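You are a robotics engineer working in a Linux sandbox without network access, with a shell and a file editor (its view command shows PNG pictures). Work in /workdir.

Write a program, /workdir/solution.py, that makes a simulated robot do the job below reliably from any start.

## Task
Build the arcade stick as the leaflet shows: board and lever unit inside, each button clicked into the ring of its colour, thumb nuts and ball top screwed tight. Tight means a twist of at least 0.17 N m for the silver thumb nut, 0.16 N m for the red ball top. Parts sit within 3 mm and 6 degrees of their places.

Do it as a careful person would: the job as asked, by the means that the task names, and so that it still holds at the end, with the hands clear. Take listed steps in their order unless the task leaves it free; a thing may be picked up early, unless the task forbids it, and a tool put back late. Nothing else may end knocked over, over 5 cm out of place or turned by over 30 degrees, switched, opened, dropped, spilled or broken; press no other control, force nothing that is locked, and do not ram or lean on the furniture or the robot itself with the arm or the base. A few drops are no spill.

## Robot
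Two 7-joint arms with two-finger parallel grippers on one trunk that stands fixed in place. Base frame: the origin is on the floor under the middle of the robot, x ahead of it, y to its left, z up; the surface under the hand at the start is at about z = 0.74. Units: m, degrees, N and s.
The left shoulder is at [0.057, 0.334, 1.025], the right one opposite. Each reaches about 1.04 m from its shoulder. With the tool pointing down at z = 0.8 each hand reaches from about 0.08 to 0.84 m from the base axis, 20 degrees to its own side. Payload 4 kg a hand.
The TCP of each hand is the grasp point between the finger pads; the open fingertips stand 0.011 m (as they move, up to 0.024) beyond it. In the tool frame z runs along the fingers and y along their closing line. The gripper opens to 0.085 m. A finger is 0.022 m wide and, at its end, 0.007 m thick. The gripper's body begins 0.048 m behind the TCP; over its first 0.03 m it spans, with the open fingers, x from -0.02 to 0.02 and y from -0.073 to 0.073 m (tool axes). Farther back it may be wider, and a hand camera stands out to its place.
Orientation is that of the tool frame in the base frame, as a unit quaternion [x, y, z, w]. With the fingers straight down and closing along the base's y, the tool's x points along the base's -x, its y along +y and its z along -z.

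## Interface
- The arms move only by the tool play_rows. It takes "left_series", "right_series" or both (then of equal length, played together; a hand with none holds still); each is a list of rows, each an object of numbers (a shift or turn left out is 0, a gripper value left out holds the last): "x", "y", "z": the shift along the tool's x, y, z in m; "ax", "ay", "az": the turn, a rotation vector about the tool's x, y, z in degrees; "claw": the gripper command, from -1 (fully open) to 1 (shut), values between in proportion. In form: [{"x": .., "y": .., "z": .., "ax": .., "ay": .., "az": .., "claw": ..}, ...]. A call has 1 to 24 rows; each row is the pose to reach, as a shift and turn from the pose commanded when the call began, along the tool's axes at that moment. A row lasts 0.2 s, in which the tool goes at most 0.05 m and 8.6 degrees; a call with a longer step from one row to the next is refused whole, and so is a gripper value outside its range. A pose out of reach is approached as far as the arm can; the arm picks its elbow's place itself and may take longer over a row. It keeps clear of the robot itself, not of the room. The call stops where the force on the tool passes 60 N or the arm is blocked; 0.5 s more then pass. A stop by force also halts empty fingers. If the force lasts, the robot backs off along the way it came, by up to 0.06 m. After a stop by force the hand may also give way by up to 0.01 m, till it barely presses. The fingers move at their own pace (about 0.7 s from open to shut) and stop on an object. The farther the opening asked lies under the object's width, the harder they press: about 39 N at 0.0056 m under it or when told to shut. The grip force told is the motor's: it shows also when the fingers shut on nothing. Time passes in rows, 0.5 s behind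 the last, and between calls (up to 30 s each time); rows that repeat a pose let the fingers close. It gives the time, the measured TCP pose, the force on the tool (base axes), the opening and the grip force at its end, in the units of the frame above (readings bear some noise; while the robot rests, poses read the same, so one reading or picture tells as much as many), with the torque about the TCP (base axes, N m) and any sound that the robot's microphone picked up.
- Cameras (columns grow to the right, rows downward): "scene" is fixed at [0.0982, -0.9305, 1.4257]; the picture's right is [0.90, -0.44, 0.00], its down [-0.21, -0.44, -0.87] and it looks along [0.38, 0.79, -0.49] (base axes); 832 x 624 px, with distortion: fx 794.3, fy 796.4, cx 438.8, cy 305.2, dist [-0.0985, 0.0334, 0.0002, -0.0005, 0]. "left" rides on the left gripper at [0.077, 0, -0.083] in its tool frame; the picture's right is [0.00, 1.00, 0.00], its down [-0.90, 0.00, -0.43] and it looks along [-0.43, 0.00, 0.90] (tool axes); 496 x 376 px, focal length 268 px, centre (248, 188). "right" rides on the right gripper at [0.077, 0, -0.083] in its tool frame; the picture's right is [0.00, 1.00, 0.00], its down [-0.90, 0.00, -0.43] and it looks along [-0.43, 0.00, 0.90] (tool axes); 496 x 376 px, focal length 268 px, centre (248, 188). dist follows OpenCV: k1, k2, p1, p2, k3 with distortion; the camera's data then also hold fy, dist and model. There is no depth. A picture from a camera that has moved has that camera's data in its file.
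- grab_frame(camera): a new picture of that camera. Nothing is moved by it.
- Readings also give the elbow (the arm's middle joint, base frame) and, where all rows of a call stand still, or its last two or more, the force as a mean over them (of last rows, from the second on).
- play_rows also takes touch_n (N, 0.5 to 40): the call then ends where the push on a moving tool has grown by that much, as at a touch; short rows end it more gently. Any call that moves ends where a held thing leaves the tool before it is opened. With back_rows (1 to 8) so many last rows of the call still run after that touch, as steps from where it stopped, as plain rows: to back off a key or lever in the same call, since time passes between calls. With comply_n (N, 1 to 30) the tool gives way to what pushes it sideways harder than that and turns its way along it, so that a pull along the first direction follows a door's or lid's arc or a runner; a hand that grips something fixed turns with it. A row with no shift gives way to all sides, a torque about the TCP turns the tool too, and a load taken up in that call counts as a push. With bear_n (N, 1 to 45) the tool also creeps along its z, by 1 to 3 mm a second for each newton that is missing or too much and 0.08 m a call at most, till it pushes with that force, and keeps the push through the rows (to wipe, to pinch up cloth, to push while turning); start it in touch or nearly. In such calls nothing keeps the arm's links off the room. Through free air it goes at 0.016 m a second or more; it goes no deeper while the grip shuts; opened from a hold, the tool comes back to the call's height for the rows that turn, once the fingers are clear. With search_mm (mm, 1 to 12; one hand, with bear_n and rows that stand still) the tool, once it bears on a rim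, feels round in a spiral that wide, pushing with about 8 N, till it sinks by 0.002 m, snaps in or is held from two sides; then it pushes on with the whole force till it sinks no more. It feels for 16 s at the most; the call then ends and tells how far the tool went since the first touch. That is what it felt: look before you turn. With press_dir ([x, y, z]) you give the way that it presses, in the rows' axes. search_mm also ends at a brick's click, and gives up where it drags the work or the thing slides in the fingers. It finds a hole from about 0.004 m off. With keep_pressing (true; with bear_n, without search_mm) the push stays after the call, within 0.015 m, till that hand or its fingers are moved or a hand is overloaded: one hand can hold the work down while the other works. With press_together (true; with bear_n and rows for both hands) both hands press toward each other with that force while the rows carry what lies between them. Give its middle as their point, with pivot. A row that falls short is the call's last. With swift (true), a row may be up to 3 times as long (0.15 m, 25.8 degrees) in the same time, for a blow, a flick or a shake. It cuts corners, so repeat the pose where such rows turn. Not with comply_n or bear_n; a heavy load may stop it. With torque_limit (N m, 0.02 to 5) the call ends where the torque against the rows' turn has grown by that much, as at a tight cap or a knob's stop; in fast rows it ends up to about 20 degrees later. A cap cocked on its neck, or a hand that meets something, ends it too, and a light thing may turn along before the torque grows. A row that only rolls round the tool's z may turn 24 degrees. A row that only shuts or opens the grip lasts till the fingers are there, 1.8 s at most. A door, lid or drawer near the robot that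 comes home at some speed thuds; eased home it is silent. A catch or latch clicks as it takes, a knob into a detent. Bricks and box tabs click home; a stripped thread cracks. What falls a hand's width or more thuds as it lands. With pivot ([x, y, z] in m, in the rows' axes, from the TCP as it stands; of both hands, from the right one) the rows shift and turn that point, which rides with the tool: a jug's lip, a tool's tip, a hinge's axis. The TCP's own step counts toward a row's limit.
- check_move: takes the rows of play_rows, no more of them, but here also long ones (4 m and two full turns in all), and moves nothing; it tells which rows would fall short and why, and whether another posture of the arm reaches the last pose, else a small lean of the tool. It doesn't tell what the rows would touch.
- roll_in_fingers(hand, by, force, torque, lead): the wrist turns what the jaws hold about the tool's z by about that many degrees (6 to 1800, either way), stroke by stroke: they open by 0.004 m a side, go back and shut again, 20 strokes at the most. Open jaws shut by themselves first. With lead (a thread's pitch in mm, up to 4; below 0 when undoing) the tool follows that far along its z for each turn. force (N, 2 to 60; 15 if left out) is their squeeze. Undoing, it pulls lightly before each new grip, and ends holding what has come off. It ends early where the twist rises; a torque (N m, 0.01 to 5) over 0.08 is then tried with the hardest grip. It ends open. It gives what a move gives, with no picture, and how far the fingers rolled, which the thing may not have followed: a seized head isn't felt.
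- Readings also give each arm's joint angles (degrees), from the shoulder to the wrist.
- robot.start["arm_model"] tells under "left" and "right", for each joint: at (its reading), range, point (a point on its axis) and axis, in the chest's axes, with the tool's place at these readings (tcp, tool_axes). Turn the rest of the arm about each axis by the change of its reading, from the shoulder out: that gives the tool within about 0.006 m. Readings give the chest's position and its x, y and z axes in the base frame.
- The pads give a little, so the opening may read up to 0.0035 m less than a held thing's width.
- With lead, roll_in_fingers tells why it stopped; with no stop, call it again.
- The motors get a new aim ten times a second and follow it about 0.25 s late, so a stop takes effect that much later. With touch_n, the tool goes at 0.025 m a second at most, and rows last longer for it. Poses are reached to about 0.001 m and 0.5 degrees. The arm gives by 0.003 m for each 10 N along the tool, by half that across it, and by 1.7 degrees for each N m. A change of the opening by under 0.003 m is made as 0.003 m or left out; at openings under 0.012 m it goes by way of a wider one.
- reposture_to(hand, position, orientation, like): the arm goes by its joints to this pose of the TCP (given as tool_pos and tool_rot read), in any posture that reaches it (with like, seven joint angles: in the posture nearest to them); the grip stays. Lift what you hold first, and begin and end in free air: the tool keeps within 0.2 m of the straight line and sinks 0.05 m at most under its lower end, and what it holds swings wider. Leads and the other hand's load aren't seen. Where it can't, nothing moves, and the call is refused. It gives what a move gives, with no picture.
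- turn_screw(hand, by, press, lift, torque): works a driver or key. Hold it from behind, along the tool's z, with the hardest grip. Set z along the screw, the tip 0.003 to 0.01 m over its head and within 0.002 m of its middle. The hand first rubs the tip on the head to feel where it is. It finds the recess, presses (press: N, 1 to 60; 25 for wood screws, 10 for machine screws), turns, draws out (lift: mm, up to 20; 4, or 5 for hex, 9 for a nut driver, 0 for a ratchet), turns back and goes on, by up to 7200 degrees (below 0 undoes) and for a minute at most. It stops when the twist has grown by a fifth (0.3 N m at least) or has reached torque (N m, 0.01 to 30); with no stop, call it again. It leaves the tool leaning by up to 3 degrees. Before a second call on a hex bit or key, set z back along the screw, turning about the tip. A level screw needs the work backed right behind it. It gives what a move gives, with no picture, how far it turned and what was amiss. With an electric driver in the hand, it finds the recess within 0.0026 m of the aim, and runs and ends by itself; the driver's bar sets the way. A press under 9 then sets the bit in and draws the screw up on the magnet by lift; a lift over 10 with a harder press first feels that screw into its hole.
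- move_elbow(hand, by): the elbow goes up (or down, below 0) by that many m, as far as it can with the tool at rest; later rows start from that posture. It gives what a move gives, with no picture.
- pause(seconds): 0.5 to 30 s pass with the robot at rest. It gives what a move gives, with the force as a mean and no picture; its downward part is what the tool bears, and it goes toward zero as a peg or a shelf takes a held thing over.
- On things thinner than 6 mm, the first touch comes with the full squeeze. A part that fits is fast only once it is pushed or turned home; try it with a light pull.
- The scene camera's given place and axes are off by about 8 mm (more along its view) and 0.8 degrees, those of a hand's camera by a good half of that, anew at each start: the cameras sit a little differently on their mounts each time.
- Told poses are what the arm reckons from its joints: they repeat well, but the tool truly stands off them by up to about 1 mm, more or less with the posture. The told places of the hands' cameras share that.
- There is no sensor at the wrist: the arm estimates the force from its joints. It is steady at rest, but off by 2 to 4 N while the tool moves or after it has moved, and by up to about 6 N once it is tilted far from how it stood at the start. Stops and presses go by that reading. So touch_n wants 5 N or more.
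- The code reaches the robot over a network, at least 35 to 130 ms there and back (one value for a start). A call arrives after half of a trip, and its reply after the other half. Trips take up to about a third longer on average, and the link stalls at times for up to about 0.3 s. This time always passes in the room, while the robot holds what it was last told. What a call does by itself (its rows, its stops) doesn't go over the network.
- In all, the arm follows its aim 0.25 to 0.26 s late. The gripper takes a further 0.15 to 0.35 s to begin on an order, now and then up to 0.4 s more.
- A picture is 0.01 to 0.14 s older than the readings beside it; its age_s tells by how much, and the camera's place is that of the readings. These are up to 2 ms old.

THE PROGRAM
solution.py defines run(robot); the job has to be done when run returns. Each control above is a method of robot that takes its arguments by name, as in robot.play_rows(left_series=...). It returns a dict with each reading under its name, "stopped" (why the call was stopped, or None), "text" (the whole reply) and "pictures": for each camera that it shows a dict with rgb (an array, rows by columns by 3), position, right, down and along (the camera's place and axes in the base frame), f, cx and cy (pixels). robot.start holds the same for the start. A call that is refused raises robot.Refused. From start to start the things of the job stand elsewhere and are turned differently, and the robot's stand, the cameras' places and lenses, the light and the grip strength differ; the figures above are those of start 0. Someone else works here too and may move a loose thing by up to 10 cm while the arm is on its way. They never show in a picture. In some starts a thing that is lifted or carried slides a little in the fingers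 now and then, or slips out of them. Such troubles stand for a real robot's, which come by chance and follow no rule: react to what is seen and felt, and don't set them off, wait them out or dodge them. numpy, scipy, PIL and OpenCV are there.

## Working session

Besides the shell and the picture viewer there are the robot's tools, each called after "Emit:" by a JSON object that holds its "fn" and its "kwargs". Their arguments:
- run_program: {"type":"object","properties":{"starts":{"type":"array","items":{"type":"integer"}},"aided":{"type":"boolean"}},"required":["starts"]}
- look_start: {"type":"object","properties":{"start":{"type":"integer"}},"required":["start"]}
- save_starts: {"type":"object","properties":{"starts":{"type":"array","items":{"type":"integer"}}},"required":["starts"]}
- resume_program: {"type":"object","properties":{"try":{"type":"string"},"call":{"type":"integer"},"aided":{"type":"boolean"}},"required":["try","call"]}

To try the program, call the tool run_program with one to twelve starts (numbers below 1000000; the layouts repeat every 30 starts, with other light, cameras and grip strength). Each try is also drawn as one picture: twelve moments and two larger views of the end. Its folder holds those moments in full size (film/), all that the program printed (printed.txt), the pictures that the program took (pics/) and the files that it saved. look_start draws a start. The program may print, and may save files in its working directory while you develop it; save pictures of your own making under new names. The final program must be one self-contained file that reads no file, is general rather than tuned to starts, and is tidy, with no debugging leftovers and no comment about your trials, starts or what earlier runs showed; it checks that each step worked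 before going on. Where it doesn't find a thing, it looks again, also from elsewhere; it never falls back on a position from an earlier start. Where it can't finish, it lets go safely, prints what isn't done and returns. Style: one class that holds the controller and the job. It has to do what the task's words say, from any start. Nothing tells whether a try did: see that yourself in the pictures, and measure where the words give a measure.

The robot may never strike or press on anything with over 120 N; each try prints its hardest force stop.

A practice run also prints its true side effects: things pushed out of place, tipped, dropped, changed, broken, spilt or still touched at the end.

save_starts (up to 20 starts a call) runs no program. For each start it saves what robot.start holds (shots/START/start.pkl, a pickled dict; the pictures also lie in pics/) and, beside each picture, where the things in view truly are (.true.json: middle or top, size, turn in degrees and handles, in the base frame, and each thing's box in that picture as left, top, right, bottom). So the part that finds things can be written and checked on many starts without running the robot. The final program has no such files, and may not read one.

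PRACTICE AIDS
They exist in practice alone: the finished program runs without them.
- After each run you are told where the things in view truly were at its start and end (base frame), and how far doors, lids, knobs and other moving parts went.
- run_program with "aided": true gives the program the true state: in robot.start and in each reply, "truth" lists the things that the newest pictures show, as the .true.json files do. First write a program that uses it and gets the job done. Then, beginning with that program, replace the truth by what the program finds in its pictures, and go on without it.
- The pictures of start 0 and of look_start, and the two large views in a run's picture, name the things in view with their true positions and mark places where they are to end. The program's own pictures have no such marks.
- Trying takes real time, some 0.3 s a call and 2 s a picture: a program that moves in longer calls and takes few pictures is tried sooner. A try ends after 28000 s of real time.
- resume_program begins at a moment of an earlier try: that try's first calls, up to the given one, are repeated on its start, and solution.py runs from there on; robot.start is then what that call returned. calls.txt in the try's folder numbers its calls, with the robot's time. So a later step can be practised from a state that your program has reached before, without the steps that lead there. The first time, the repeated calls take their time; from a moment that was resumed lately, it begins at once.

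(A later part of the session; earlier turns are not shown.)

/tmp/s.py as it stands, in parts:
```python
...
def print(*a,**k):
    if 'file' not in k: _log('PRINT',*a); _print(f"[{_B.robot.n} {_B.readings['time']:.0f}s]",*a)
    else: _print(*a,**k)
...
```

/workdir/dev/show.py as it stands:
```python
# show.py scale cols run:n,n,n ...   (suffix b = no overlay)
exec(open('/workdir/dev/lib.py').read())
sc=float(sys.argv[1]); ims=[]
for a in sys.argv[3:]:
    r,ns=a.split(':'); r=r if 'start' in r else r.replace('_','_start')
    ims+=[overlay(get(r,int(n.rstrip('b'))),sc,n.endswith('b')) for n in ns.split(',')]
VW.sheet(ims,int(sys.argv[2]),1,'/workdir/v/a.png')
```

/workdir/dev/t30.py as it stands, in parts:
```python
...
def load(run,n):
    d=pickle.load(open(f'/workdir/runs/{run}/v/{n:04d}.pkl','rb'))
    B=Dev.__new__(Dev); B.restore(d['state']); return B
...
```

```bash
cd /workdir && python - <<'EOF'
import pickle,glob
for f in sorted(glob.glob('/workdir/shots/*/start.pkl'),key=lambda f:int(f.split('/')[-2])):
    d=pickle.load(open(f,'rb'))
    print(f.split('/')[-2],d['left_joint angles'],d['left_tool_pos'],d['right_joint angles'])
print([j['range'] for j in d['arm_model']['left']['joints']] if 'joints' in d['arm_model']['left'] else d['arm_model']['left'])
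EOF
```

```text
0 [-33.6, 24.6, -78.1, 89.8, 24.3, 85.2, 134.5] [0.4112, 0.205, 1.0768] [-1.8, 19.3, -39.2, 84.5, 12.1, 80.5, 142.4]
1 [-15.0, 26.4, -45.4, 82.3, 18.8, 79.0, 149.0] [0.4972, 0.2203, 1.0366] [-29.2, 36.4, -70.1, 89.0, 34.7, 79.0, 136.0]
2 [33.5, 30.7, 54.4, 86.7, -25.4, 75.6, -156.5] [0.5288, 0.3305, 0.9939] [16.6, 22.7, -23.9, 74.7, 9.1, 84.4, 140.4]
3 [-10.2, 29.0, -44.2, 79.9, 20.1, 79.1, 145.9] [0.5076, 0.1933, 1.0285] [-11.0, 32.3, -47.4, 83.6, 24.2, 74.6, 141.5]
4 [-8.2, 31.3, -46.6, 76.3, 22.4, 81.7, 142.6] [0.5153, 0.1736, 1.0346] [-31.9, 31.2, -68.5, 86.2, 29.1, 82.3, 142.4]
5 [-17.0, 32.3, -53.8, 84.6, 26.3, 76.3, 141.1] [0.5037, 0.2046, 1.0022] [-17.9, 29.2, -50.8, 85.1, 22.9, 76.5, 145.3]
6 [-27.7, 27.2, -61.4, 81.0, 23.8, 85.5, 147.2] [0.4828, 0.25, 1.0702] [10.3, 20.6, -27.9, 79.5, 9.6, 82.3, 142.1]
7 [-9.2, 29.1, -40.8, 84.2, 19.3, 73.8, 146.6] [0.5068, 0.1969, 0.9993] [-17.4, 17.3, -53.4, 85.1, 13.9, 84.4, 143.9]
8 [-8.1, 11.7, -35.1, 87.2, 6.8, 83.2, 152.7] [0.4145, 0.1987, 1.0914] [-1.0, 15.9, -32.8, 87.7, 8.7, 79.0, 147.5]
9 [40.3, 25.8, 56.6, 93.4, -22.3, 72.9, -159.6] [0.4924, 0.3139, 0.9978] [3.3, 33.8, -35.2, 75.2, 19.2, 76.9, 141.8]
10 [-14.5, 17.9, -28.7, 92.7, 9.0, 71.7, 164.0] [0.4664, 0.2796, 1.019] [14.3, 19.3, -21.8, 76.7, 7.2, 85.3, 144.4]
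11 [-15.0, 25.0, -41.0, 87.4, 16.8, 73.8, 151.9] [0.491, 0.2338, 1.0128] [0.2, 22.7, -41.9, 82.6, 15.2, 80.4, 137.6]
12 [-17.1, 26.4, -46.3, 85.3, 19.3, 76.4, 149.3] [0.4931, 0.2284, 1.0229] [-27.6, 36.8, -69.1, 88.6, 34.8, 78.7, 135.4]
13 [-5.0, 30.2, -39.0, 80.4, 19.0, 76.0, 145.3] [0.5146, 0.1748, 1.0074] [-31.2, 30.9, -68.0, 85.1, 28.7, 83.3, 142.6]
14 [-14.1, 26.1, -45.2, 79.8, 18.4, 81.5, 149.2] [0.4982, 0.2162, 1.0508] [-27.0, 37.9, -59.9, 80.9, 32.7, 79.7, 146.7]
15 [-8.0, 16.0, -21.2, 85.8, 5.8, 79.2, 166.4] [0.4708, 0.2723, 1.0627] [0.1, 32.6, -37.9, 75.5, 19.6, 78.4, 142.5]
16 [-18.3, 28.1, -47.4, 89.6, 21.4, 71.7, 147.6] [0.4917, 0.2318, 0.9926] [-23.7, 34.6, -64.5, 85.1, 31.5, 79.8, 137.7]
17 [20.6, 23.1, -18.9, 75.0, 7.4, 83.1, 141.0] [0.4535, 0.0766, 1.0661] [-29.4, 32.7, -66.9, 87.3, 30.3, 80.1, 140.5]
18 [-32.8, 35.0, -79.1, 79.3, 34.3, 92.5, 137.8] [0.4817, 0.2516, 1.0812] [-0.1, 33.2, -38.2, 77.0, 20.4, 76.6, 141.9]
19 [-30.0, 23.8, -74.7, 86.6, 23.0, 87.0, 135.4] [0.4165, 0.1959, 1.0887] [-7.3, 17.5, -42.0, 87.3, 11.7, 79.8, 144.5]
20 [3.8, 19.7, -35.1, 77.9, 11.2, 85.8, 141.8] [0.4415, 0.1286, 1.091] [-16.3, 31.7, -53.8, 82.1, 25.6, 79.0, 141.7]
21 [-33.8, 36.9, -80.0, 83.6, 36.2, 89.2, 135.7] [0.4809, 0.2529, 1.0552] [6.6, 20.0, -32.0, 78.2, 10.4, 84.7, 142.1]
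22 [-23.8, 25.1, -51.8, 85.8, 19.9, 78.7, 150.6] [0.4825, 0.2504, 1.0391] [-8.2, 29.8, -43.0, 79.7, 20.2, 78.3, 144.9]
23 [1.3, 22.0, -38.9, 84.8, 13.9, 78.1, 139.0] [0.4419, 0.1262, 1.0436] [-26.4, 18.6, -63.5, 88.0, 16.7, 83.7, 142.2]
24 [-5.6, 29.8, -40.6, 77.9, 19.2, 79.3, 145.3] [0.5143, 0.1761, 1.0262] [-39.8, 39.4, -83.9, 90.8, 39.3, 85.5, 133.8]
25 [-6.1, 30.4, -41.1, 79.3, 19.8, 77.6, 144.6] [0.5148, 0.1755, 1.0153] [-42.8, 40.6, -87.0, 92.9, 40.7, 85.8, 133.1]
26 [-9.0, 13.5, -38.6, 87.4, 8.5, 82.0, 150.0] [0.4184, 0.1897, 1.0828] [-15.3, 19.7, -53.5, 87.7, 15.9, 80.5, 140.7]
27 [-13.9, 35.6, -55.1, 83.0, 29.4, 76.6, 137.0] [0.512, 0.1823, 0.9906] [-0.9, 32.2, -38.2, 76.6, 19.7, 77.8, 142.9]
28 [-8.9, 13.8, -38.6, 87.9, 8.6, 81.4, 149.7] [0.4188, 0.1892, 1.0785] [-12.5, 31.6, -47.3, 84.6, 23.4, 74.0, 142.7]
29 [-5.1, 32.1, -45.2, 73.7, 22.3, 82.9, 141.7] [0.5201, 0.1585, 1.0382] [-30.1, 37.9, -71.9, 90.4, 36.6, 78.6, 134.3]
202 [134.0, -43.4, 77.6, 85.1, 43.4, 102.0, 130.3] [0.4603, 0.2908, 1.0954] [9.6, 22.2, -29.6, 83.2, 11.0, 77.5, 140.2]
{'at': [133.98, -43.38, 77.61, 85.07, 43.37, 102.02, 130.31], 'range': [[-175.0, 175.0], [-126.0, 126.0], [-175.0, 175.0], [2.0, 145.0], [-175.0, 175.0], [-117.0, 117.0], [-175.0, 175.0]], 'point': [[0.06, 0.33, -0.1284], [0.0639, 0.3263, 0.0], [0.1688, 0.4258, 0.1529], [0.265, 0.5275, 0.3101], [0.3929, 0.3699, 0.358], [0.4599, 0.2909, 0.3801], [0.46, 0.2907, 0.2127]], 'axis': [[0.0, 0.0, -1.0], [0.7195, -0.6944, 0.0], [0.477, 0.4942, 0.7268], [0.6473, 0.3618, -0.6709], [0.6333, -0.7451, 0.2093], [0.7618, 0.6478, 0.0009], [0.0014, -0.0003, -1.0]], 'slides': [False, False, False, False, False, False, False], 'tcp': [0.4602, 0.2906, 0.0706], 'tool_axes': [[-1.0, -0.0011, -0.0014], [-0.0011, 1.0, -0.0003], [0.0014, -0.0003, -1.0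]]}
```

```bash
cd /workdir && cat > solution.py <<'EOF'
import numpy as np
def run(robot):
    s=robot.start
    def show(r): print(r['time'],r['left_joint angles'],r['left_tool_pos'],r['stopped'])
    show(s)
    for pos,rot,like in (([.5,.33,1.05],[0,1,0,0],[0,20,0,85,0,75,170]),([.5,.33,1.05],[1,0,0,0],[0,20,0,85,0,75,0]),([.49,.72,.97],[1,0,0,0],[-42,30,0,85,0,75,0]),([.6,.1,1.0],[1,0,0,0],[20,30,0,85,0,75,0])):
        try:
            r=robot.reposture_to(hand='left',position=pos,orientation=rot,like=like); show(r); print(r['text'][:200])
        except robot.Refused as e: print('refused',e)
EOF
```

```text
(no output)
```

Emit:
{"fn": "run_program", "kwargs": {"starts": [202], "aided": true}}

```text
start 202: the program ran to its end; ended at 25 s after 4 calls; force stops 0; side effects: none; picture: runs/036_start202/film.png
truly, at the start (base frame, m): arcade stick case middle [0.676, 0.165, 0.774], turned -88.0 degrees; encoder board middle [0.658, 0.379, 0.745], turned 14.0 degrees; lever unit middle [0.533, 0.639, 0.78], turned -154.0 degrees; top panel middle [0.723, 0.501, 0.764], turned -92.0 degrees; shaft cover middle [0.48, 0.081, 0.754], turned -117.0 degrees; dust washer middle [0.717, -0.029, 0.754], turned -95.0 degrees; silver thumb nut middle [0.513, 0.388, 0.746], turned 128.0 degrees; silver thumb nut middle [0.416, 0.044, 0.746], turned 124.0 degrees; silver thumb nut middle [0.499, 0.152, 0.746], turned 133.0 degrees; silver thumb nut middle [0.484, 0.219, 0.746], turned 100.0 degrees; red arcade button middle [0.414, -0.24, 0.755], turned -7.0 degrees; yellow arcade button middle [0.557, -0.268, 0.755], turned 143.0 degrees; green arcade button middle [0.51, -0.041, 0.755], turned 39.0 degrees; blue arcade button middle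 [0.431, -0.138, 0.755], turned -148.0 degrees; red arcade button middle [0.563, -0.116, 0.755], turned 122.0 degrees; yellow arcade button middle [0.573, -0.021, 0.755], turned 1.0 degrees
truly, at the end (base frame, m): arcade stick case middle [0.676, 0.165, 0.774], turned -88.0 degrees; encoder board middle [0.658, 0.379, 0.745], turned 14.0 degrees; lever unit middle [0.533, 0.639, 0.78], turned -154.0 degrees; top panel middle [0.723, 0.501, 0.764], turned -92.0 degrees; shaft cover middle [0.48, 0.081, 0.754], turned -117.0 degrees; dust washer middle [0.717, -0.029, 0.754], turned -95.0 degrees; silver thumb nut middle [0.513, 0.388, 0.746], turned 128.0 degrees; silver thumb nut middle [0.416, 0.044, 0.746], turned 124.0 degrees; silver thumb nut middle [0.499, 0.152, 0.746], turned 133.0 degrees; silver thumb nut middle [0.484, 0.219, 0.746], turned 100.0 degrees; red arcade button middle [0.414, -0.24, 0.755], turned -7.0 degrees; yellow arcade button middle [0.557, -0.268, 0.755], turned 143.0 degrees; green arcade button middle [0.51, -0.041, 0.755], turned 39.0 degrees; blue arcade button middle [0.431, -0.138, 0.755], turned -148.0 degrees; red arcade button middle [0.563, -0.116, 0.755], turned 122.0 degrees; yellow arcade button middle [0.573, -0.021, 0.755], turned 1.0 degrees
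0.0 [134.0, -43.4, 77.6, 85.1, 43.4, 102.0, 130.3] [0.4603, 0.2908, 1.0954] None
7.3 [-9.9, 19.3, -13.9, 82.9, 4.7, 78.6, 175.7] [0.5002, 0.3297, 1.0502] None
time: 7.3
left_tool_pos: [0.5002, 0.3297, 1.0502]
left_tool_rot: [0.0, 1.0, 0.0, -0.002]
left_force: [-1.4, 0.6, 0.5]
left_ft_torque: [-0.09, -0.17, -0.04]
left_gripper_width: 0.0852
left_gripper_forc
16.8 [1.4, 18.3, 2.4, 83.6, -0.8, 78.1, 1.1] [0.5, 0.3301, 1.0499] None
time: 16.8
left_tool_pos: [0.5, 0.3301, 1.0499]
left_tool_rot: [1.0, -0.001, 0.0, 0.0]
left_force: [-1.7, 0.1, -0.1]
left_ft_torque: [-0.11, -0.13, -0.06]
left_gripper_width: 0.0852
left_gripper_force
19.9 [-55.3, 43.5, -28.5, 60.8, 19.5, 80.0, 30.4] [0.4897, 0.7209, 0.9698] None
time: 19.9
left_tool_pos: [0.4897, 0.7209, 0.9698]
left_tool_rot: [1.0, -0.001, 0.0, 0.0]
left_force: [-1.2, 0.7, 0.6]
left_ft_torque: [-0.07, -0.21, -0.03]
left_gripper_width: 0.0852
left_gripper_for
24.6 [32.5, 41.4, 22.1, 55.9, -14.7, 85.2, -14.1] [0.6001, 0.0999, 1.0001] None
time: 24.6
left_tool_pos: [0.6001, 0.0999, 1.0001]
left_tool_rot: [1.0, -0.001, -0.002, 0.002]
left_force: [-0.4, 1.1, 0.2]
left_ft_torque: [-0.07, 0.04, -0.05]
left_gripper_width: 0.0852
left_gripper
```

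Emit:
{"fn": "save_starts", "kwargs": {"starts": [1000,1001,1002,1003,1004,1005,1006,1007,1008,1009,1010,1011,1012,1013,1014,1015,1016,1017,1018,1019]}}

```text
shots/1000: start.pkl, pics/000_scene.true.json, pics/000_right.true.json, pics/000_left.true.json
shots/1001: start.pkl, pics/000_scene.true.json, pics/000_right.true.json, pics/000_left.true.json
shots/1002: start.pkl, pics/000_scene.true.json, pics/000_right.true.json, pics/000_left.true.json
shots/1003: start.pkl, pics/000_scene.true.json, pics/000_right.true.json, pics/000_left.true.json
shots/1004: start.pkl, pics/000_scene.true.json, pics/000_right.true.json, pics/000_left.true.json
shots/1005: start.pkl, pics/000_scene.true.json, pics/000_right.true.json, pics/000_left.true.json
shots/1006: start.pkl, pics/000_scene.true.json, pics/000_right.true.json, pics/000_left.true.json
shots/1007: start.pkl, pics/000_scene.true.json, pics/000_right.true.json, pics/000_left.true.json
shots/1008: start.pkl, pics/000_scene.true.json, pics/000_right.true.json, pics/000_left.true.json
shots/1009: start.pkl, pics/000_scene.true.json, pics/000_right.true.json, pics/000_left.true.json
shots/1010: start.pkl, pics/000_scene.true.json, pics/000_right.true.json, pics/000_left.true.json
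shots/1011: start.pkl, pics/000_scene.true.json, pics/000_right.true.json, pics/000_left.true.json
shots/1012: start.pkl, pics/000_scene.true.json, pics/000_right.true.json, pics/000_left.true.json
shots/1013: start.pkl, pics/000_scene.true.json, pics/000_right.true.json, pics/000_left.true.json
shots/1014: start.pkl, pics/000_scene.true.json, pics/000_right.true.json, pics/000_left.true.json
shots/1015: start.pkl, pics/000_scene.true.json, pics/000_right.true.json, pics/000_left.true.json
shots/1016: start.pkl, pics/000_scene.true.json, pics/000_right.true.json, pics/000_left.true.json
shots/1017: start.pkl, pics/000_scene.true.json, pics/000_right.true.json, pics/000_left.true.json
shots/1018: start.pkl, pics/000_scene.true.json, pics/000_right.true.json, pics/000_left.true.json
shots/1019: start.pkl, pics/000_scene.true.json, pics/000_right.true.json, pics/000_left.true.json
```

Emit:
{"fn": "save_starts", "kwargs": {"starts": [1020,1021,1022,1023,1024,1025,1026,1027,1028,1029,1030,1031,1032,1033,1034,1035,1036,1037,1038,1039]}}

```text
shots/1020: start.pkl, pics/000_scene.true.json, pics/000_right.true.json, pics/000_left.true.json
shots/1021: start.pkl, pics/000_scene.true.json, pics/000_right.true.json, pics/000_left.true.json
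shots/1022: start.pkl, pics/000_scene.true.json, pics/000_right.true.json, pics/000_left.true.json
shots/1023: start.pkl, pics/000_scene.true.json, pics/000_right.true.json, pics/000_left.true.json
shots/1024: start.pkl, pics/000_scene.true.json, pics/000_right.true.json, pics/000_left.true.json
shots/1025: start.pkl, pics/000_scene.true.json, pics/000_right.true.json, pics/000_left.true.json
shots/1026: start.pkl, pics/000_scene.true.json, pics/000_right.true.json, pics/000_left.true.json
shots/1027: start.pkl, pics/000_scene.true.json, pics/000_right.true.json, pics/000_left.true.json
shots/1028: start.pkl, pics/000_scene.true.json, pics/000_right.true.json, pics/000_left.true.json
shots/1029: start.pkl, pics/000_scene.true.json, pics/000_right.true.json, pics/000_left.true.json
shots/1030: start.pkl, pics/000_scene.true.json, pics/000_right.true.json, pics/000_left.true.json
shots/1031: start.pkl, pics/000_scene.true.json, pics/000_right.true.json, pics/000_left.true.json
shots/1032: start.pkl, pics/000_scene.true.json, pics/000_right.true.json, pics/000_left.true.json
shots/1033: start.pkl, pics/000_scene.true.json, pics/000_right.true.json, pics/000_left.true.json
shots/1034: start.pkl, pics/000_scene.true.json, pics/000_right.true.json, pics/000_left.true.json
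shots/1035: start.pkl, pics/000_scene.true.json, pics/000_right.true.json, pics/000_left.true.json
shots/1036: start.pkl, pics/000_scene.true.json, pics/000_right.true.json, pics/000_left.true.json
shots/1037: start.pkl, pics/000_scene.true.json, pics/000_right.true.json, pics/000_left.true.json
shots/1038: start.pkl, pics/000_scene.true.json, pics/000_right.true.json, pics/000_left.true.json
shots/1039: start.pkl, pics/000_scene.true.json, pics/000_right.true.json, pics/000_left.true.json
```

```bash
cd /workdir && python - <<'EOF'
import pickle,glob,numpy as np
for h in ('left','right'):
    J=[];P=[]
    for f in sorted(glob.glob('/workdir/shots/*/start.pkl'),key=lambda f:int(f.split('/')[-2])):
        d=pickle.load(open(f,'rb')); j=d[h+'_joint angles']; J.append(j); P.append(d[h+'_tool_pos']+d[h+'_tool_rot'])
        if j[1]<0 or abs(j[0])>60 or j[6]<0 or abs(j[2])>85: print(f.split('/')[-2],h,j,d[h+'_tool_pos'])
    print(np.min(J,0),np.max(J,0),np.min(P,0),np.max(P,0))
EOF
```

```text
2 left [33.5, 30.7, 54.4, 86.7, -25.4, 75.6, -156.5] [0.5288, 0.3305, 0.9939]
9 left [40.3, 25.8, 56.6, 93.4, -22.3, 72.9, -159.6] [0.4924, 0.3139, 0.9978]
202 left [134.0, -43.4, 77.6, 85.1, 43.4, 102.0, 130.3] [0.4603, 0.2908, 1.0954]
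1005 left [-41.6, 46.7, -93.1, 93.5, 46.6, 89.9, 126.9] [0.4625, 0.2852, 1.0124]
1008 left [31.4, 27.4, 59.4, 93.0, -24.3, 73.8, -147.9] [0.4915, 0.3889, 0.9957]
1018 left [58.0, 24.6, 78.7, 89.2, -24.4, 85.8, -158.6] [0.4607, 0.2892, 1.0706]
1031 left [-46.1, 45.4, -88.9, 81.0, 45.7, 95.5, 143.2] [0.5038, 0.3596, 1.0503]
1038 left [38.0, 32.5, 72.7, 88.7, -31.2, 81.9, -143.4] [0.5017, 0.3758, 1.0198]
[ -50.1  -43.4  -93.1   70.7  -31.2   71.7 -159.6] [134.   46.7  78.7  93.5  46.6 102.  166.4] [ 0.4112  0.0766  0.9906 -0.001   1.     -0.003  -0.001 ] [5.3450e-01 3.8890e-01 1.0954e+00 1.0000e-03 1.0000e+00 1.0000e-03
 3.0000e-03]
25 right [-42.8, 40.6, -87.0, 92.9, 40.7, 85.8, 133.1] [0.4608, -0.289, 1.0204]
1007 right [35.5, 27.2, 65.8, 83.9, -24.7, 84.7, -149.9] [0.5, -0.3744, 1.055]
1014 right [37.4, 34.2, 65.7, 87.6, -31.5, 78.6, -149.2] [0.5245, -0.3438, 0.9954]
1024 right [-43.5, 38.3, -85.9, 91.5, 38.2, 86.3, 135.6] [0.4588, -0.2911, 1.0332]
[ -43.5   15.8  -87.    69.   -31.5   72.4 -149.9] [ 37.4  40.6  65.8  92.9  40.7  93.6 149.8] [ 0.4035 -0.3744  0.9928 -0.001   1.     -0.001  -0.001 ] [ 0.5384 -0.0632  1.0994  0.003   1.      0.002   0.003 ]
```

View /workdir/runs/036_start202/film.png

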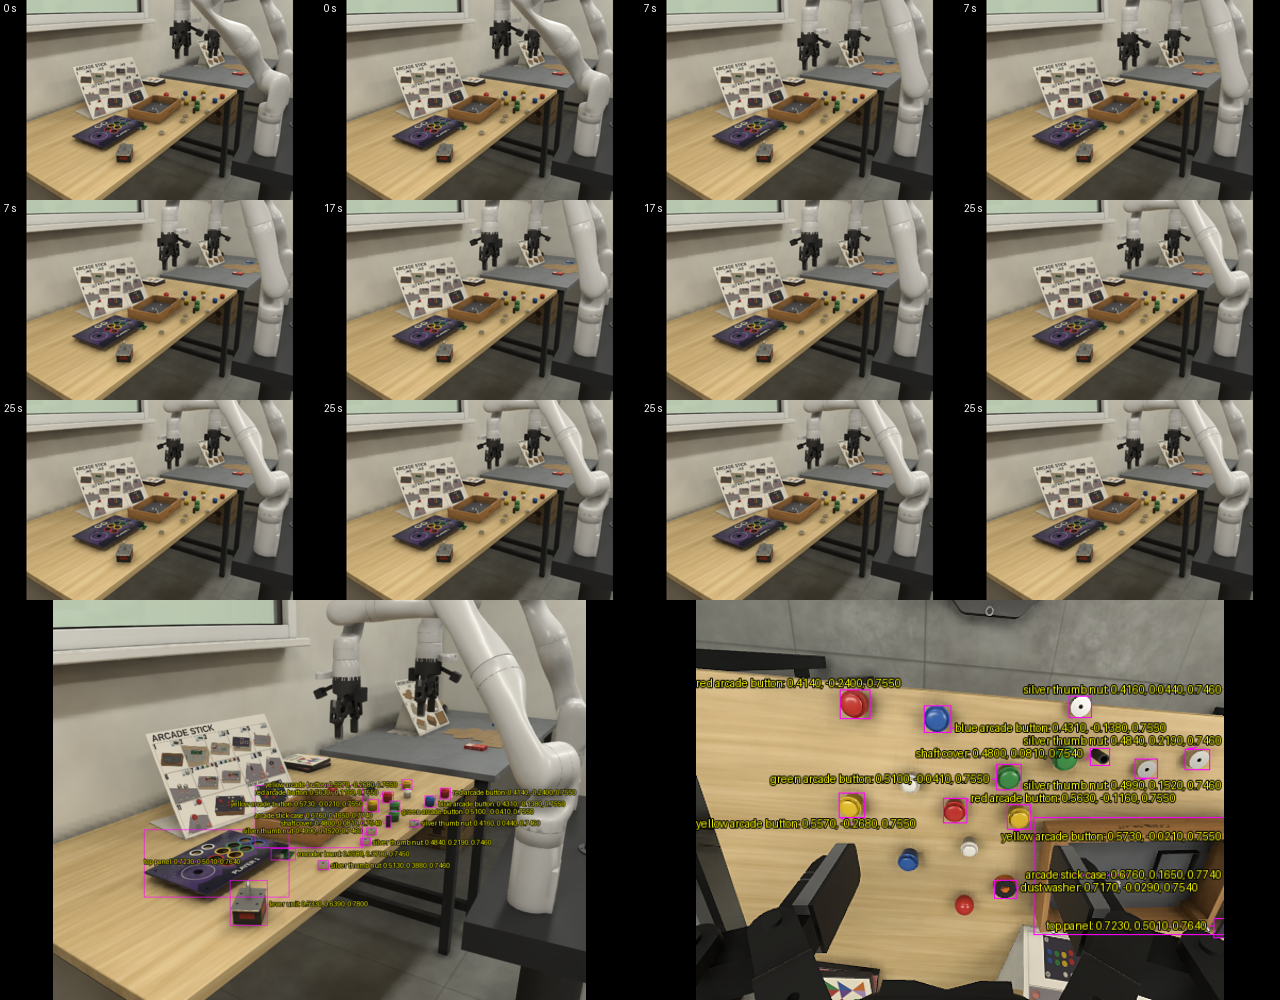

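```bash
cd /workdir && grep -n "grip(9" src/parts_025/*.py; grep -l uncover runs/0[23]*/log.txt | while read f; do echo $f $(grep 'uncover.*take_hold/\(close_on/\)\?set_fingers' $f | sed 's/.*set_fingers 1 //; s/Tz [^ ]* //; s/ g.*//; s/  */ /g' | head -3 | tr '\n' '|'); done | cut -c1-260
```

```text
src/parts_025/a_geometry.py:243:        grips=[grip(9, 2.5, depth, -8, -13.5, 180, 23, cost) for depth, cost in ((11.5, 0), (1, 20))],
runs/020_start33/log.txt
runs/021_start33/log.txt [684.2 487.2 777.4] y69 l0 e [0.3 0.7 0.1] F [ 1. -2. 1.4] w8.7|[684.4 487. 777.2] y69 l0 e [ 0.2 0.6 -0.1] F [ 0. -1.6 2.4] w8.7|[684.6 486.2 777.6] y69 l0 e [ 0.3 -0.4 0.3] F [ 1.5 -2.8 1.4] w8.7|
runs/021_start44/log.txt [649.1 471.9 777.2] y92 l0 e [-0.4 -0.3 -0.1] F [-0.4 -0.2 0. ] w8.8|[649.9 471.7 777.3] y92 l0 e [ 0.3 -0. 0. ] F [ 0.4 -1. 2.6] w8.8|[649.7 472.4 777.2] y92 l0 e [ 0.3 0.2 -0.1] F [ 1.1 -0.9 1.9] w8.8|
runs/022_start63/log.txt [684.8 485.4 788. ] y69 l0 e [0.1 0.1 0.2] F [ 1.4 1.7 -0.1] w9.1|
runs/022_start74/log.txt [649.5 473.4 787.6] y92 l0 e [ 0.2 0.1 -0.2] F [-1.8 0.8 0.5] w9.3|
runs/022_start82/log.txt [711.3 510. 787.4] y88 l0 e [ 0.7 0.4 -0.4] F [-0.4 -0.1 0. ] w8.9|
runs/025_start153/log.txt [684.7 486.3 787.7] y69 l0 e [-0.2 -0.4 -0.1] F [-0.9 1.6 3.3] w9.2|
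runs/025_start164/log.txt [649.7 471.5 790.4] y92 l0 e [ 0.4 -0.2 2.6] F [-1.8 -0.7 4.3] w0.0|[649.5 471.5 790.4] y92 l0 e [ 0.2 -0.2 2.6] F [-0.6 0.4 0.4] w32.0|[654.4 472.6 787.8] y91 l0 e [0.4 0.3 0. ] F [ 0.7 -0.8 2.4] w9.2|
runs/025_start172/log.txt [709.8 508.9 787.6] y88 l0 e [-0.7 0.3 -0.2] F [ 1.3 0.5 -0.1] w8.8|
runs/034_start183/log.txt [684.6 485.9 788.3] y69 l0 e [-0.2 -0.3 0.5] F [-0.1 1.6 1. ] w8.8|
runs/034_start194/log.txt [649.2 471.6 787.7] y92 l0 e [-0.3 -0.3 -0.1] F [ 0.6 -0.6 0.6] w8.9|
runs/034_start202/log.txt [710.4 509.8 789.9] y88 l0 e [ 0.1 -0.3 2.1] F [-2.7 0. 3.5] w0.0|[710.3 509.9 787.9] y88 l0 e [ 0. -0.2 0.1] F [-2. 1.2 1.6] w32.0|[710.4 509.5 789.9] y88 l0 e [ 0.2 -0.2 2.1] F [-3. -0.5 4.1] w0.0|
```

```bash
cd /workdir && W=175 ./lg 034_200 25 134 | grep -v look_around | awk '$1<62 || $1>=76' | head -90
```

```text
25 53s l take/travel 12 [427.3 374.9 863.4] y-140 l0 e [-0. -0.1 -0.2] F [-2. 0.2 -0.3] Tz 0.14 w59.2 g0 J-33
26 53s FIT take/confirm d [-0.54 0.03 0.] r [0. 0. -0.09] at [426.78 375.08 740.] yaw 39.23 n 174 sup 0.97
27 55s l take/travel 5 [427. 374.5 798.6] y-141 l0 e [0.2 -0.6 0.] F [-0.8 2. 1.] Tz 0.06 w59.2 g0 J-32
28 55s FIT take/confirm d [-6.38 0.64 0.] r [0. 0. 0.03] at [420.4 375.71 740.] yaw 39.27 n 196 sup 0.22
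28 55s PRINT Trying again: the board is not where it was.
42 87s FIT take_stock/note_fallen/settled d [0. 0.02 0.] r [0. 0. -0.01] at [373.46 347.68 740.] yaw 39.14 n 654 sup 0.87
43 90s l take/travel/rise/move 1 [373.6 348. 863.6] y-77 l0 e [-0.2 0.4 0.] F [-0.8 1.5 -1.4] Tz -0.14 w85.2 g0 J-80
44 92s l take/travel 10 [373.6 347.3 863.2] y-141 l0 e [0.1 -0.4 -0.4] F [-0.4 1.1 -1.5] Tz 0.0 w59.2 g0 J-27
45 92s FIT take/confirm d [0.02 -0.27 0.] r [0. 0. 0.04] at [373.47 347.41 740.] yaw 39.18 n 174 sup 0.96
46 94s l take/travel 5 [373.2 347.4 798.7] y-141 l0 e [-0.3 -0. 0.1] F [-1. 0.7 0.4] Tz 0.08 w59.2 g0 J-21
47 94s FIT take/confirm d [-0.05 0.3 0.] r [0. 0. 0.06] at [373.42 347.71 740.] yaw 39.24 n 172 sup 0.98
48 95s l take/move 1 [373.2 348.1 792.] y-141 l0 e [-0.2 0.4 0.4] F [-0.9 0.2 -0.1] Tz 0.12 w59.2 g0 J-21
49 97s l take/move 6 [373. 347.8 763.5] y-141 l0 e [-0.4 0.1 -0.1] F [1.3 0. 0.1] Tz 0.15 w59.2 g0 J-19
50 98s l take/close_on/fing 1 [373.1 348. 763.6] y-141 l0 e [-0.3 0.3 0.] F [1.3 0.2 0.1] Tz 0.08 w45.2 g42 J-19
51 98s FIT take/measure_hold d [0.19 -0.24 -0.32] r [-0.24 -0.2 0.01] at [0.27 0.29 23.28] yaw -179.82 n 172 sup 0.77
52 100s l insert/travel/rise/move 3 [373. 347.9 843.8] y-141 l0 e [-0.4 0.2 -0.2] F [0.1 -0.5 -0.2] Tz 0.03 w44.8 g42 J-25
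53 104s l insert/travel 17 [581.3 138.4 828.3] y100 l1 e [0.7 1.1 0.] F [0.4 1.6 -0.5] Tz 0.13 w44.8 g41 J50
54 104s FIT insert/check_hold/measure_hold d [0.22 0.36 3.49] r [-0.55 -2.25 -0.97] at [0.49 0.65 26.77] yaw 179.18 n 174 sup 0.60
54 104s FIT insert/confirm d [-0.16 -0.09 0.26] r [0. 0. 0.04] at [558.85 181.96 740.26] yaw -80.66 n 172 sup 0.85
55 105s l ease/move 1 [580.6 138.8 805.5] y98 l3 e [0.2 0.3 0.5] F [-1.1 0.1 -0.9] Tz 0.0 w44.8 g41 J52
56 107s l ease/move 5 [581. 138.8 793.3] y98 l3 e [0.6 0.3 4.3] F [0. 0.6 1.1] Tz 0.06 w44.8 g41 J52 STOP stopped in row 5 (left hand): the force on the tool changed by as muc
57 107s FIT insert/measure_hold d [-0.39 -0.03 0.7] r [-0.5 -0.12 0.02] at [0.09 0.62 27.47] yaw 179.20 n 179 sup 0.60
58 108s l insert/pull_clear/move 3 [580.9 138.9 805.1] y98 l3 e [-0.1 0.1 -0.2] F [-0.6 0.8 -1.8] Tz -0.02 w44.8 g42 J52
59 109s l insert/travel/rise/move 1 [580.4 139.1 832.8] y98 l3 e [-0.6 0.3 0.1] F [0.5 1.6 0.2] Tz -0.11 w26.4 g2 J53 STOP stopped in row 1 (left hand): the held thing left th
59 109s PRINT Trying again: the board slipped out of the fingers.
76 144s FIT take/confirm d [-0.21 0.02 0.] r [0. 0. -0.48] at [614.4 136.83 753.17] yaw 96.15 n 211 sup 0.55
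77 146s l take/travel 5 [603.3 135.9 817.5] y-84 l7 e [-0.1 0.2 -0.2] F [-0.8 1.4 -0.2] Tz 0.2 w17.2 g0 J-99
78 146s FIT take/confirm d [0.22 0.4 0.] r [-0. -0. 0.17] at [614.62 137.23 753.17] yaw 96.32 n 173 sup 0.68
79 147s l take/move 1 [602.6 136.1 811.3] y-84 l7 e [-0.2 0.1 0.6] F [-1. 1.4 -0.9] Tz 0.06 w17.2 g0 J-98
80 148s l take/move 6 [599.5 135.7 782.9] y-84 l7 e [-0.1 0. -0.] F [-0.8 1.2 -2.] Tz 0.06 w17.2 g0 J-98
81 150s l take/close_on/fing 1 [599.2 135.8 783.1] y-84 l7 e [-0.4 0.1 0.2] F [-0.7 1.5 -1.9] Tz -0.04 w8.0 g42 J-98
82 150s FIT take/measure_hold d [0.03 0.01 -0.44] r [-0.5 -0.11 0.02] at [-0.1 18.87 27.49] yaw -179.99 n 104 sup 0.71
83 151s l insert/travel/rise/move 2 [599.2 135.7 838.] y-84 l7 e [-0.4 0. 0.6] F [-1.2 0.7 -1.5] Tz 0.05 w8.0 g42 J-99
84 156s l insert/travel 21 [598.8 139.9 838.3] y107 l1 e [-0.1 0.3 0.9] F [-0.9 0.6 -1.9] Tz 0.01 w8.0 g41 J44
85 157s l insert/travel 3 [598.7 139.7 833.2] y99 l1 e [-0.2 -0.1 0.3] F [-0.1 0.7 -0.5] Tz 0.13 w8.0 g42 J50
86 157s FIT insert/check_hold/measure_hold d [0.33 -0.26 0.45] r [0.34 0.21 -0.17] at [0.23 18.6 27.94] yaw 179.85 n 106 sup 0.64
86 157s FIT insert/confirm d [-0.2 -0.02 0.12] r [0. 0. -0.02] at [558.65 181.93 740.38] yaw -80.68 n 177 sup 0.83
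87 158s l ease/move 1 [599.3 139.3 807.2] y99 l0 e [0.8 -0.6 0.8] F [0.3 0.9 -0.8] Tz 0.02 w8.0 g42 J51
88 160s l ease/move 4 [598.7 139.5 791.1] y99 l0 e [0.2 -0.4 0.7] F [1.2 0.4 -1.] Tz 0.09 w8.0 g42 J50
89 164s l ease 21 [598.7 139.2 790.6] y99 l0 e [0.2 -0.7 1.7] F [0.9 -0.2 1.5] Tz 0.01 w8.0 g42 J50
90 166s l ease/move 2 [598.6 139.3 790.6] y99 l0 e [0.1 -0.6 6.2] F [0.5 0. 0.3] Tz 0.04 w8.0 g42 J50 STOP stopped in row 2 (left hand): the force on the tool changed by as mu
91 166s FIT insert/measure_hold d [-0.5 0.11 0.13] r [-0.23 0.35 0.28] at [-0.27 18.71 28.08] yaw -179.87 n 107 sup 0.65
92 168s l insert/pull_clear/move 3 [598.2 139.8 801.3] y99 l0 e [-0.4 0.5 -1.3] F [0.5 -0.6 0.] Tz 0.1 w8.0 g42 J51
93 169s l insert/travel/rise/move 2 [598.3 139.9 833.2] y99 l0 e [-0.3 0.6 -0.4] F [-1.1 1.5 -0.7] Tz 0.07 w8.0 g42 J51
94 170s l insert/travel 3 [598.3 140. 832.7] y99 l1 e [-0.3 0.7 -0.9] F [-1.2 1.4 -0.2] Tz -0.02 w8.0 g42 J50
95 170s FIT insert/check_hold/measure_hold d [0.36 -0.24 0.1] r [0.23 -0.05 -0.21] at [0.09 18.47 28.18] yaw 179.92 n 104 sup 0.66
95 170s FIT insert/confirm d [0.29 0.09 -0.05] r [0. 0. -0.05] at [558.93 182.02 740.33] yaw -80.73 n 181 sup 0.81
96 171s l ease/move 1 [599.6 139.8 806.3] y99 l0 e [0.1 0.1 -0.2] F [-0.7 -0.3 -2.8] Tz 0.03 w8.0 g42 J50
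97 172s l ease/move 5 [599.8 139.8 790.4] y99 l0 e [0.3 0.1 -0.1] F [-0.1 0.2 -0.8] Tz 0.1 w8.0 g41 J50
98 177s l ease 21 [600. 139.4 790.3] y99 l0 e [0.5 -0.3 1.3] F [0.9 0.6 3.] Tz 0.07 w8.0 g42 J50
99 178s l ease/move 2 [600. 139.5 790.2] y99 l0 e [0.5 -0.2 5.7] F [0.4 1.3 0.5] Tz 0.09 w8.0 g42 J50 STOP stopped in row 2 (left hand): the force on the tool changed by as mu
100 178s FIT insert/measure_hold d [-0.38 0.12 -0.27] r [-0.49 0.35 0.32] at [-0.29 18.59 27.91] yaw -179.77 n 104 sup 0.62
101 179s l insert/pull_clear/move 3 [599.2 140. 802.6] y99 l0 e [-0.8 0.5 0.4] F [-1.1 1.8 -1.4] Tz 0.01 w8.0 g42 J50
102 180s l insert/travel/rise/move 2 [599.9 140.1 833.5] y99 l0 e [-0.1 0.6 0.1] F [-0.3 1.2 -2.4] Tz 0.06 w8.0 g42 J51
103 182s l insert/travel 3 [597.8 140.1 833.8] y99 l1 e [-0.8 0.9 0.4] F [0. 0. -2.4] Tz 0.08 w8.0 g42 J50
104 182s FIT insert/check_hold/measure_hold d [0.19 -0.3 -0.01] r [-0.01 -0.31 -0.21] at [-0.1 18.3 27.9] yaw -179.98 n 104 sup 0.70
104 182s FIT insert/confirm d [0.18 -0.02 -0.02] r [0. 0. -0.01] at [559.11 182. 740.31] yaw -80.75 n 185 sup 0.86
105 182s l ease/move 1 [597.5 139.7 806.1] y99 l1 e [-0.2 0.3 -0.3] F [-1.4 0.8 -2.] Tz 0.04 w8.0 g42 J50
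106 184s l ease/move 5 [597.6 139.9 790.4] y99 l1 e [-0.1 0.5 -0.] F [0.6 0.6 -1.4] Tz 0.1 w8.0 g41 J49
107 189s l ease 21 [597.9 139.7 790.2] y99 l1 e [0.2 0.3 1.3] F [1.2 2. 3.] Tz 0.04 w8.0 g42 J50
108 190s l ease/move 2 [597.8 139.8 790.1] y99 l1 e [0.1 0.4 5.7] F [1.5 1. -1.3] Tz 0.13 w8.0 g42 J50 STOP stopped in row 2 (left hand): the force on the tool changed by as m
109 190s FIT insert/measure_hold d [-0.02 0.34 -0.54] r [-0.37 0.45 0.18] at [-0.12 18.63 27.36] yaw -179.79 n 102 sup 0.64
110 191s l insert/pull_clear/move 3 [597.3 139.9 802.8] y99 l1 e [-0.5 0.1 0.7] F [-0.3 1.7 -1.4] Tz -0.05 w8.0 g42 J50
111 192s l insert/travel/rise/move 2 [597.1 139.5 833.3] y99 l1 e [-0.7 -0.3 0.3] F [-0.8 0.9 -1.4] Tz 0.07 w8.0 g42 J50
112 193s l insert/travel 3 [598.1 139.8 833.2] y99 l1 e [-0.6 0.5 0.2] F [-1.2 0.9 -1.9] Tz 0.07 w8.0 g42 J50
113 193s FIT insert/check_hold/measure_hold d [0.15 0.22 -0.04] r [0.04 -0.36 -0.23] at [0.02 18.86 27.33] yaw 179.97 n 104 sup 0.66
113 193s FIT insert/confirm d [-0.2 0.08 0.09] r [0. 0. -0.02] at [558.91 182.08 740.4] yaw -80.77 n 182 sup 0.81
114 194s l ease/move 1 [598.2 140.2 806.4] y99 l1 e [-0.4 -0.2 0.4] F [-2.2 1.7 -0.7] Tz 0.07 w8.0 g42 J49
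115 196s l ease/move 5 [597.9 140.2 790.8] y99 l1 e [-0.7 -0.2 0.8] F [-0.7 1.5 -0.7] Tz 0.22 w8.0 g42 J49
116 200s l ease 21 [598.3 140.2 790.6] y99 l1 e [-0.3 -0.2 2.1] F [-0.3 1.6 3.1] Tz 0.01 w8.0 g42 J49
117 202s l ease/move 2 [598.8 139.8 790.3] y99 l1 e [0.2 -0.6 6.3] F [-1.3 1.9 0.2] Tz 0.01 w8.0 g42 J49 STOP stopped in row 2 (left hand): the force on the tool changed by as
118 202s FIT insert/measure_hold d [-0.19 -0.25 0.11] r [-0.42 0.3 0.14] at [-0.17 18.61 27.44] yaw -179.88 n 102 sup 0.64
119 203s l insert/pull_clear/move 3 [598.2 140.4 802.6] y99 l1 e [-0.6 0.6 0.3] F [-0.4 0.3 -1.7] Tz -0.02 w8.0 g42 J50
120 204s l insert/travel/rise/move 2 [598.4 140.5 833.2] y99 l1 e [-0.4 0.7 -0.1] F [0.1 1.7 -1.6] Tz -0.1 w8.0 g42 J50
121 205s l insert/travel 3 [597.9 139.3 833.3] y99 l2 e [-0.3 0. 0.] F [0.3 1.9 -1.6] Tz -0.01 w8.0 g41 J50
122 205s FIT insert/check_hold/measure_hold d [0.33 0.1 0.06] r [0.15 -0.35 -0.08] at [0.16 18.71 27.49] yaw -179.96 n 103 sup 0.67
122 205s FIT insert/confirm d [0.12 -0.08 -0.09] r [0. 0. -0.03] at [559.03 182. 740.3] yaw -80.80 n 181 sup 0.81
123 206s l ease/move 1 [598.7 138.9 806.6] y99 l2 e [0.3 0. 0.4] F [0.6 0.9 -0.6] Tz 0.1 w8.0 g42 J49
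124 208s l ease/move 5 [598.1 139.4 790.4] y99 l2 e [-0.3 0.5 0.2] F [-0.5 0.9 0.8] Tz 0.11 w8.0 g42 J49
125 212s l ease 21 [598.3 139.3 790.3] y99 l1 e [-0.1 0.4 1.6] F [-1.3 1. 4.] Tz 0.0 w8.0 g42 J49
126 214s l ease/move 2 [598.6 139.3 790.3] y99 l2 e [0.2 0.4 6.1] F [-0.9 0.7 0.2] Tz 0.04 w8.0 g41 J49 STOP stopped in row 2 (left hand): the force on the tool changed by as 
127 214s FIT insert/measure_hold d [-0.38 0.15 -0.02] r [-0.33 0.14 0.24] at [-0.22 18.86 27.47] yaw -179.73 n 103 sup 0.61
128 215s l insert/pull_clear/move 3 [598. 139.4 801.7] y99 l2 e [-0.6 0.1 -0.6] F [-1.7 -0.3 -1.2] Tz 0.13 w8.0 g41 J49
128 215s PRINT Trying again: the case does not take the board.
129 216s l put_back/set_aside/set_down/travel/rise/move 2 [598.4 139.5 848.3] y99 l2 e [-0.2 0.2 -0.] F [0.1 1.1 -1.4] Tz 0.07 w8.0 g42 J50
130 217s l put_back/set_aside/set_down/travel 13 [549.9 206.4 848.7] y120 l2 e [144.4 -196.7 40.7] F [-1. 2.5 -0.2] Tz 0.01 w0.0 g32 J36 STOP stopped in row 3 (left hand): the
130 217s PRINT Trying again: the board slipped out of the fingers.
```

```bash
cd /workdir && python dev/show.py 1 3 034_200:70b,76,82b,135b,139b,146b; W=200 ./lg 034_200 60 76 'FIT|PRINT'; grep -n fit_fallen runs/034_start200/log.txt | awk '$NF>0.55 && $(NF-2)>90' | sed 's/ d .* at / at /' | cut -c1-150 | uniq | head -40
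```

```text
73 140s FIT take_stock/note_fallen/settled d [0.94 -1.79 0.] r [0. 0. 0.33] at [615.54 135.02 740.] yaw 96.97 n 264 sup 0.46
76 144s FIT take/confirm d [-0.21 0.02 0.] r [0. 0. -0.48] at [614.4 136.83 753.17] yaw 96.15 n 211 sup 0.55
27:35 68s   FIT take_stock/note_fallen/fit_fallen at [373.74 347.44 740.32] yaw 39.14 n 654 sup 0.88
28:35 68s   FIT take_stock/note_fallen/fit_fallen at [373.74 347.44 740.32] yaw 39.14 n 654 sup 0.88
29:35 68s   FIT take_stock/note_fallen/fit_fallen at [373.76 347.42 740.32] yaw 39.16 n 654 sup 0.88
30:35 68s   FIT take_stock/note_fallen/fit_fallen at [373.76 347.44 740.4 ] yaw 39.15 n 654 sup 0.87
31:35 68s   FIT take_stock/note_fallen/fit_fallen at [373.74 347.44 740.32] yaw 39.16 n 654 sup 0.88
32:35 68s   FIT take_stock/note_fallen/fit_fallen at [373.75 347.43 740.33] yaw 39.14 n 654 sup 0.87
33:35 68s   FIT take_stock/note_fallen/fit_fallen at [373.75 347.33 741.69] yaw -140.91 n 390 sup 0.89
34:35 68s   FIT take_stock/note_fallen/fit_fallen at [373.8  347.39 740.54] yaw -140.77 n 654 sup 0.72
35:35 68s   FIT take_stock/note_fallen/fit_fallen at [368.   353.98 725.99] yaw -141.98 n 241 sup 0.67
36:35 68s   FIT take_stock/note_fallen/fit_fallen at [373.8  347.39 740.56] yaw -140.77 n 654 sup 0.72
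37:35 68s   FIT take_stock/note_fallen/fit_fallen at [373.82 347.38 740.54] yaw -140.77 n 654 sup 0.72
38:35 68s   FIT take_stock/note_fallen/fit_fallen at [373.81 347.38 740.59] yaw -140.77 n 654 sup 0.72
83:35 68s   FIT take_stock/note_fallen/fit_fallen at [501.8  506.67 749.14] yaw 86.83 n 181 sup 0.70
87:35 68s   FIT take_stock/note_fallen/fit_fallen at [500.07 509.63 752.2 ] yaw -70.61 n 221 sup 0.59
161:42 87s   FIT take_stock/note_fallen/fit_fallen at [373.47 347.64 740.12] yaw 39.15 n 654 sup 0.86
162:42 87s   FIT take_stock/note_fallen/fit_fallen at [373.46 347.65 740.12] yaw 39.15 n 654 sup 0.86
163:42 87s   FIT take_stock/note_fallen/fit_fallen at [373.48 347.63 740.13] yaw 39.15 n 654 sup 0.86
164:42 87s   FIT take_stock/note_fallen/fit_fallen at [373.47 347.65 740.11] yaw 39.15 n 654 sup 0.86
165:42 87s   FIT take_stock/note_fallen/fit_fallen at [373.45 347.65 740.11] yaw 39.15 n 654 sup 0.87
166:42 87s   FIT take_stock/note_fallen/fit_fallen at [373.47 347.65 740.12] yaw 39.14 n 654 sup 0.86
167:42 87s   FIT take_stock/note_fallen/fit_fallen at [373.48 347.59 741.23] yaw -140.89 n 390 sup 0.82
168:42 87s   FIT take_stock/note_fallen/fit_fallen at [373.39 347.63 740.33] yaw -140.88 n 654 sup 0.71
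169:42 87s   FIT take_stock/note_fallen/fit_fallen at [373.38 347.64 740.33] yaw -140.89 n 654 sup 0.70
170:42 87s   FIT take_stock/note_fallen/fit_fallen at [373.38 347.64 740.33] yaw -140.87 n 654 sup 0.71
171:42 87s   FIT take_stock/note_fallen/fit_fallen at [373.41 347.63 740.35] yaw -140.85 n 654 sup 0.71
172:42 87s   FIT take_stock/note_fallen/fit_fallen at [373.38 347.63 740.33] yaw -140.87 n 654 sup 0.71
198:66 120s   FIT take_stock/note_fallen/fit_fallen at [614.66 136.8  753.32] yaw -83.44 n 654 sup 0.68
199:66 120s   FIT take_stock/note_fallen/fit_fallen at [614.66 136.8  753.32] yaw -83.44 n 654 sup 0.68
200:66 120s   FIT take_stock/note_fallen/fit_fallen at [614.61 136.84 753.38] yaw -83.42 n 654 sup 0.69
201:66 120s   FIT take_stock/note_fallen/fit_fallen at [614.64 136.81 753.32] yaw -83.47 n 654 sup 0.68
202:66 120s   FIT take_stock/note_fallen/fit_fallen at [614.67 136.84 753.35] yaw -83.43 n 654 sup 0.68
203:66 120s   FIT take_stock/note_fallen/fit_fallen at [614.66 136.83 753.34] yaw -83.45 n 654 sup 0.68
204:66 120s   FIT take_stock/note_fallen/fit_fallen at [614.68 136.85 755.1 ] yaw 96.67 n 390 sup 0.84
205:66 120s   FIT take_stock/note_fallen/fit_fallen at [614.62 136.92 753.23] yaw 96.58 n 654 sup 0.69
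206:66 120s   FIT take_stock/note_fallen/fit_fallen at [614.65 136.92 753.15] yaw 96.61 n 654 sup 0.70
207:66 120s   FIT take_stock/note_fallen/fit_fallen at [614.62 136.88 753.18] yaw 96.60 n 654 sup 0.70
208:66 120s   FIT take_stock/note_fallen/fit_fallen at [614.61 136.92 753.15] yaw 96.58 n 654 sup 0.70
209:66 120s   FIT take_stock/note_fallen/fit_fallen at [614.62 136.91 753.2 ] yaw 96.54 n 654 sup 0.70
332:73 140s   FIT take_stock/note_fallen/fit_fallen at [614.62 136.81 754.86] yaw 96.58 n 390 sup 0.79
333:73 140s   FIT take_stock/note_fallen/fit_fallen at [614.61 136.86 753.17] yaw 96.64 n 654 sup 0.70
```

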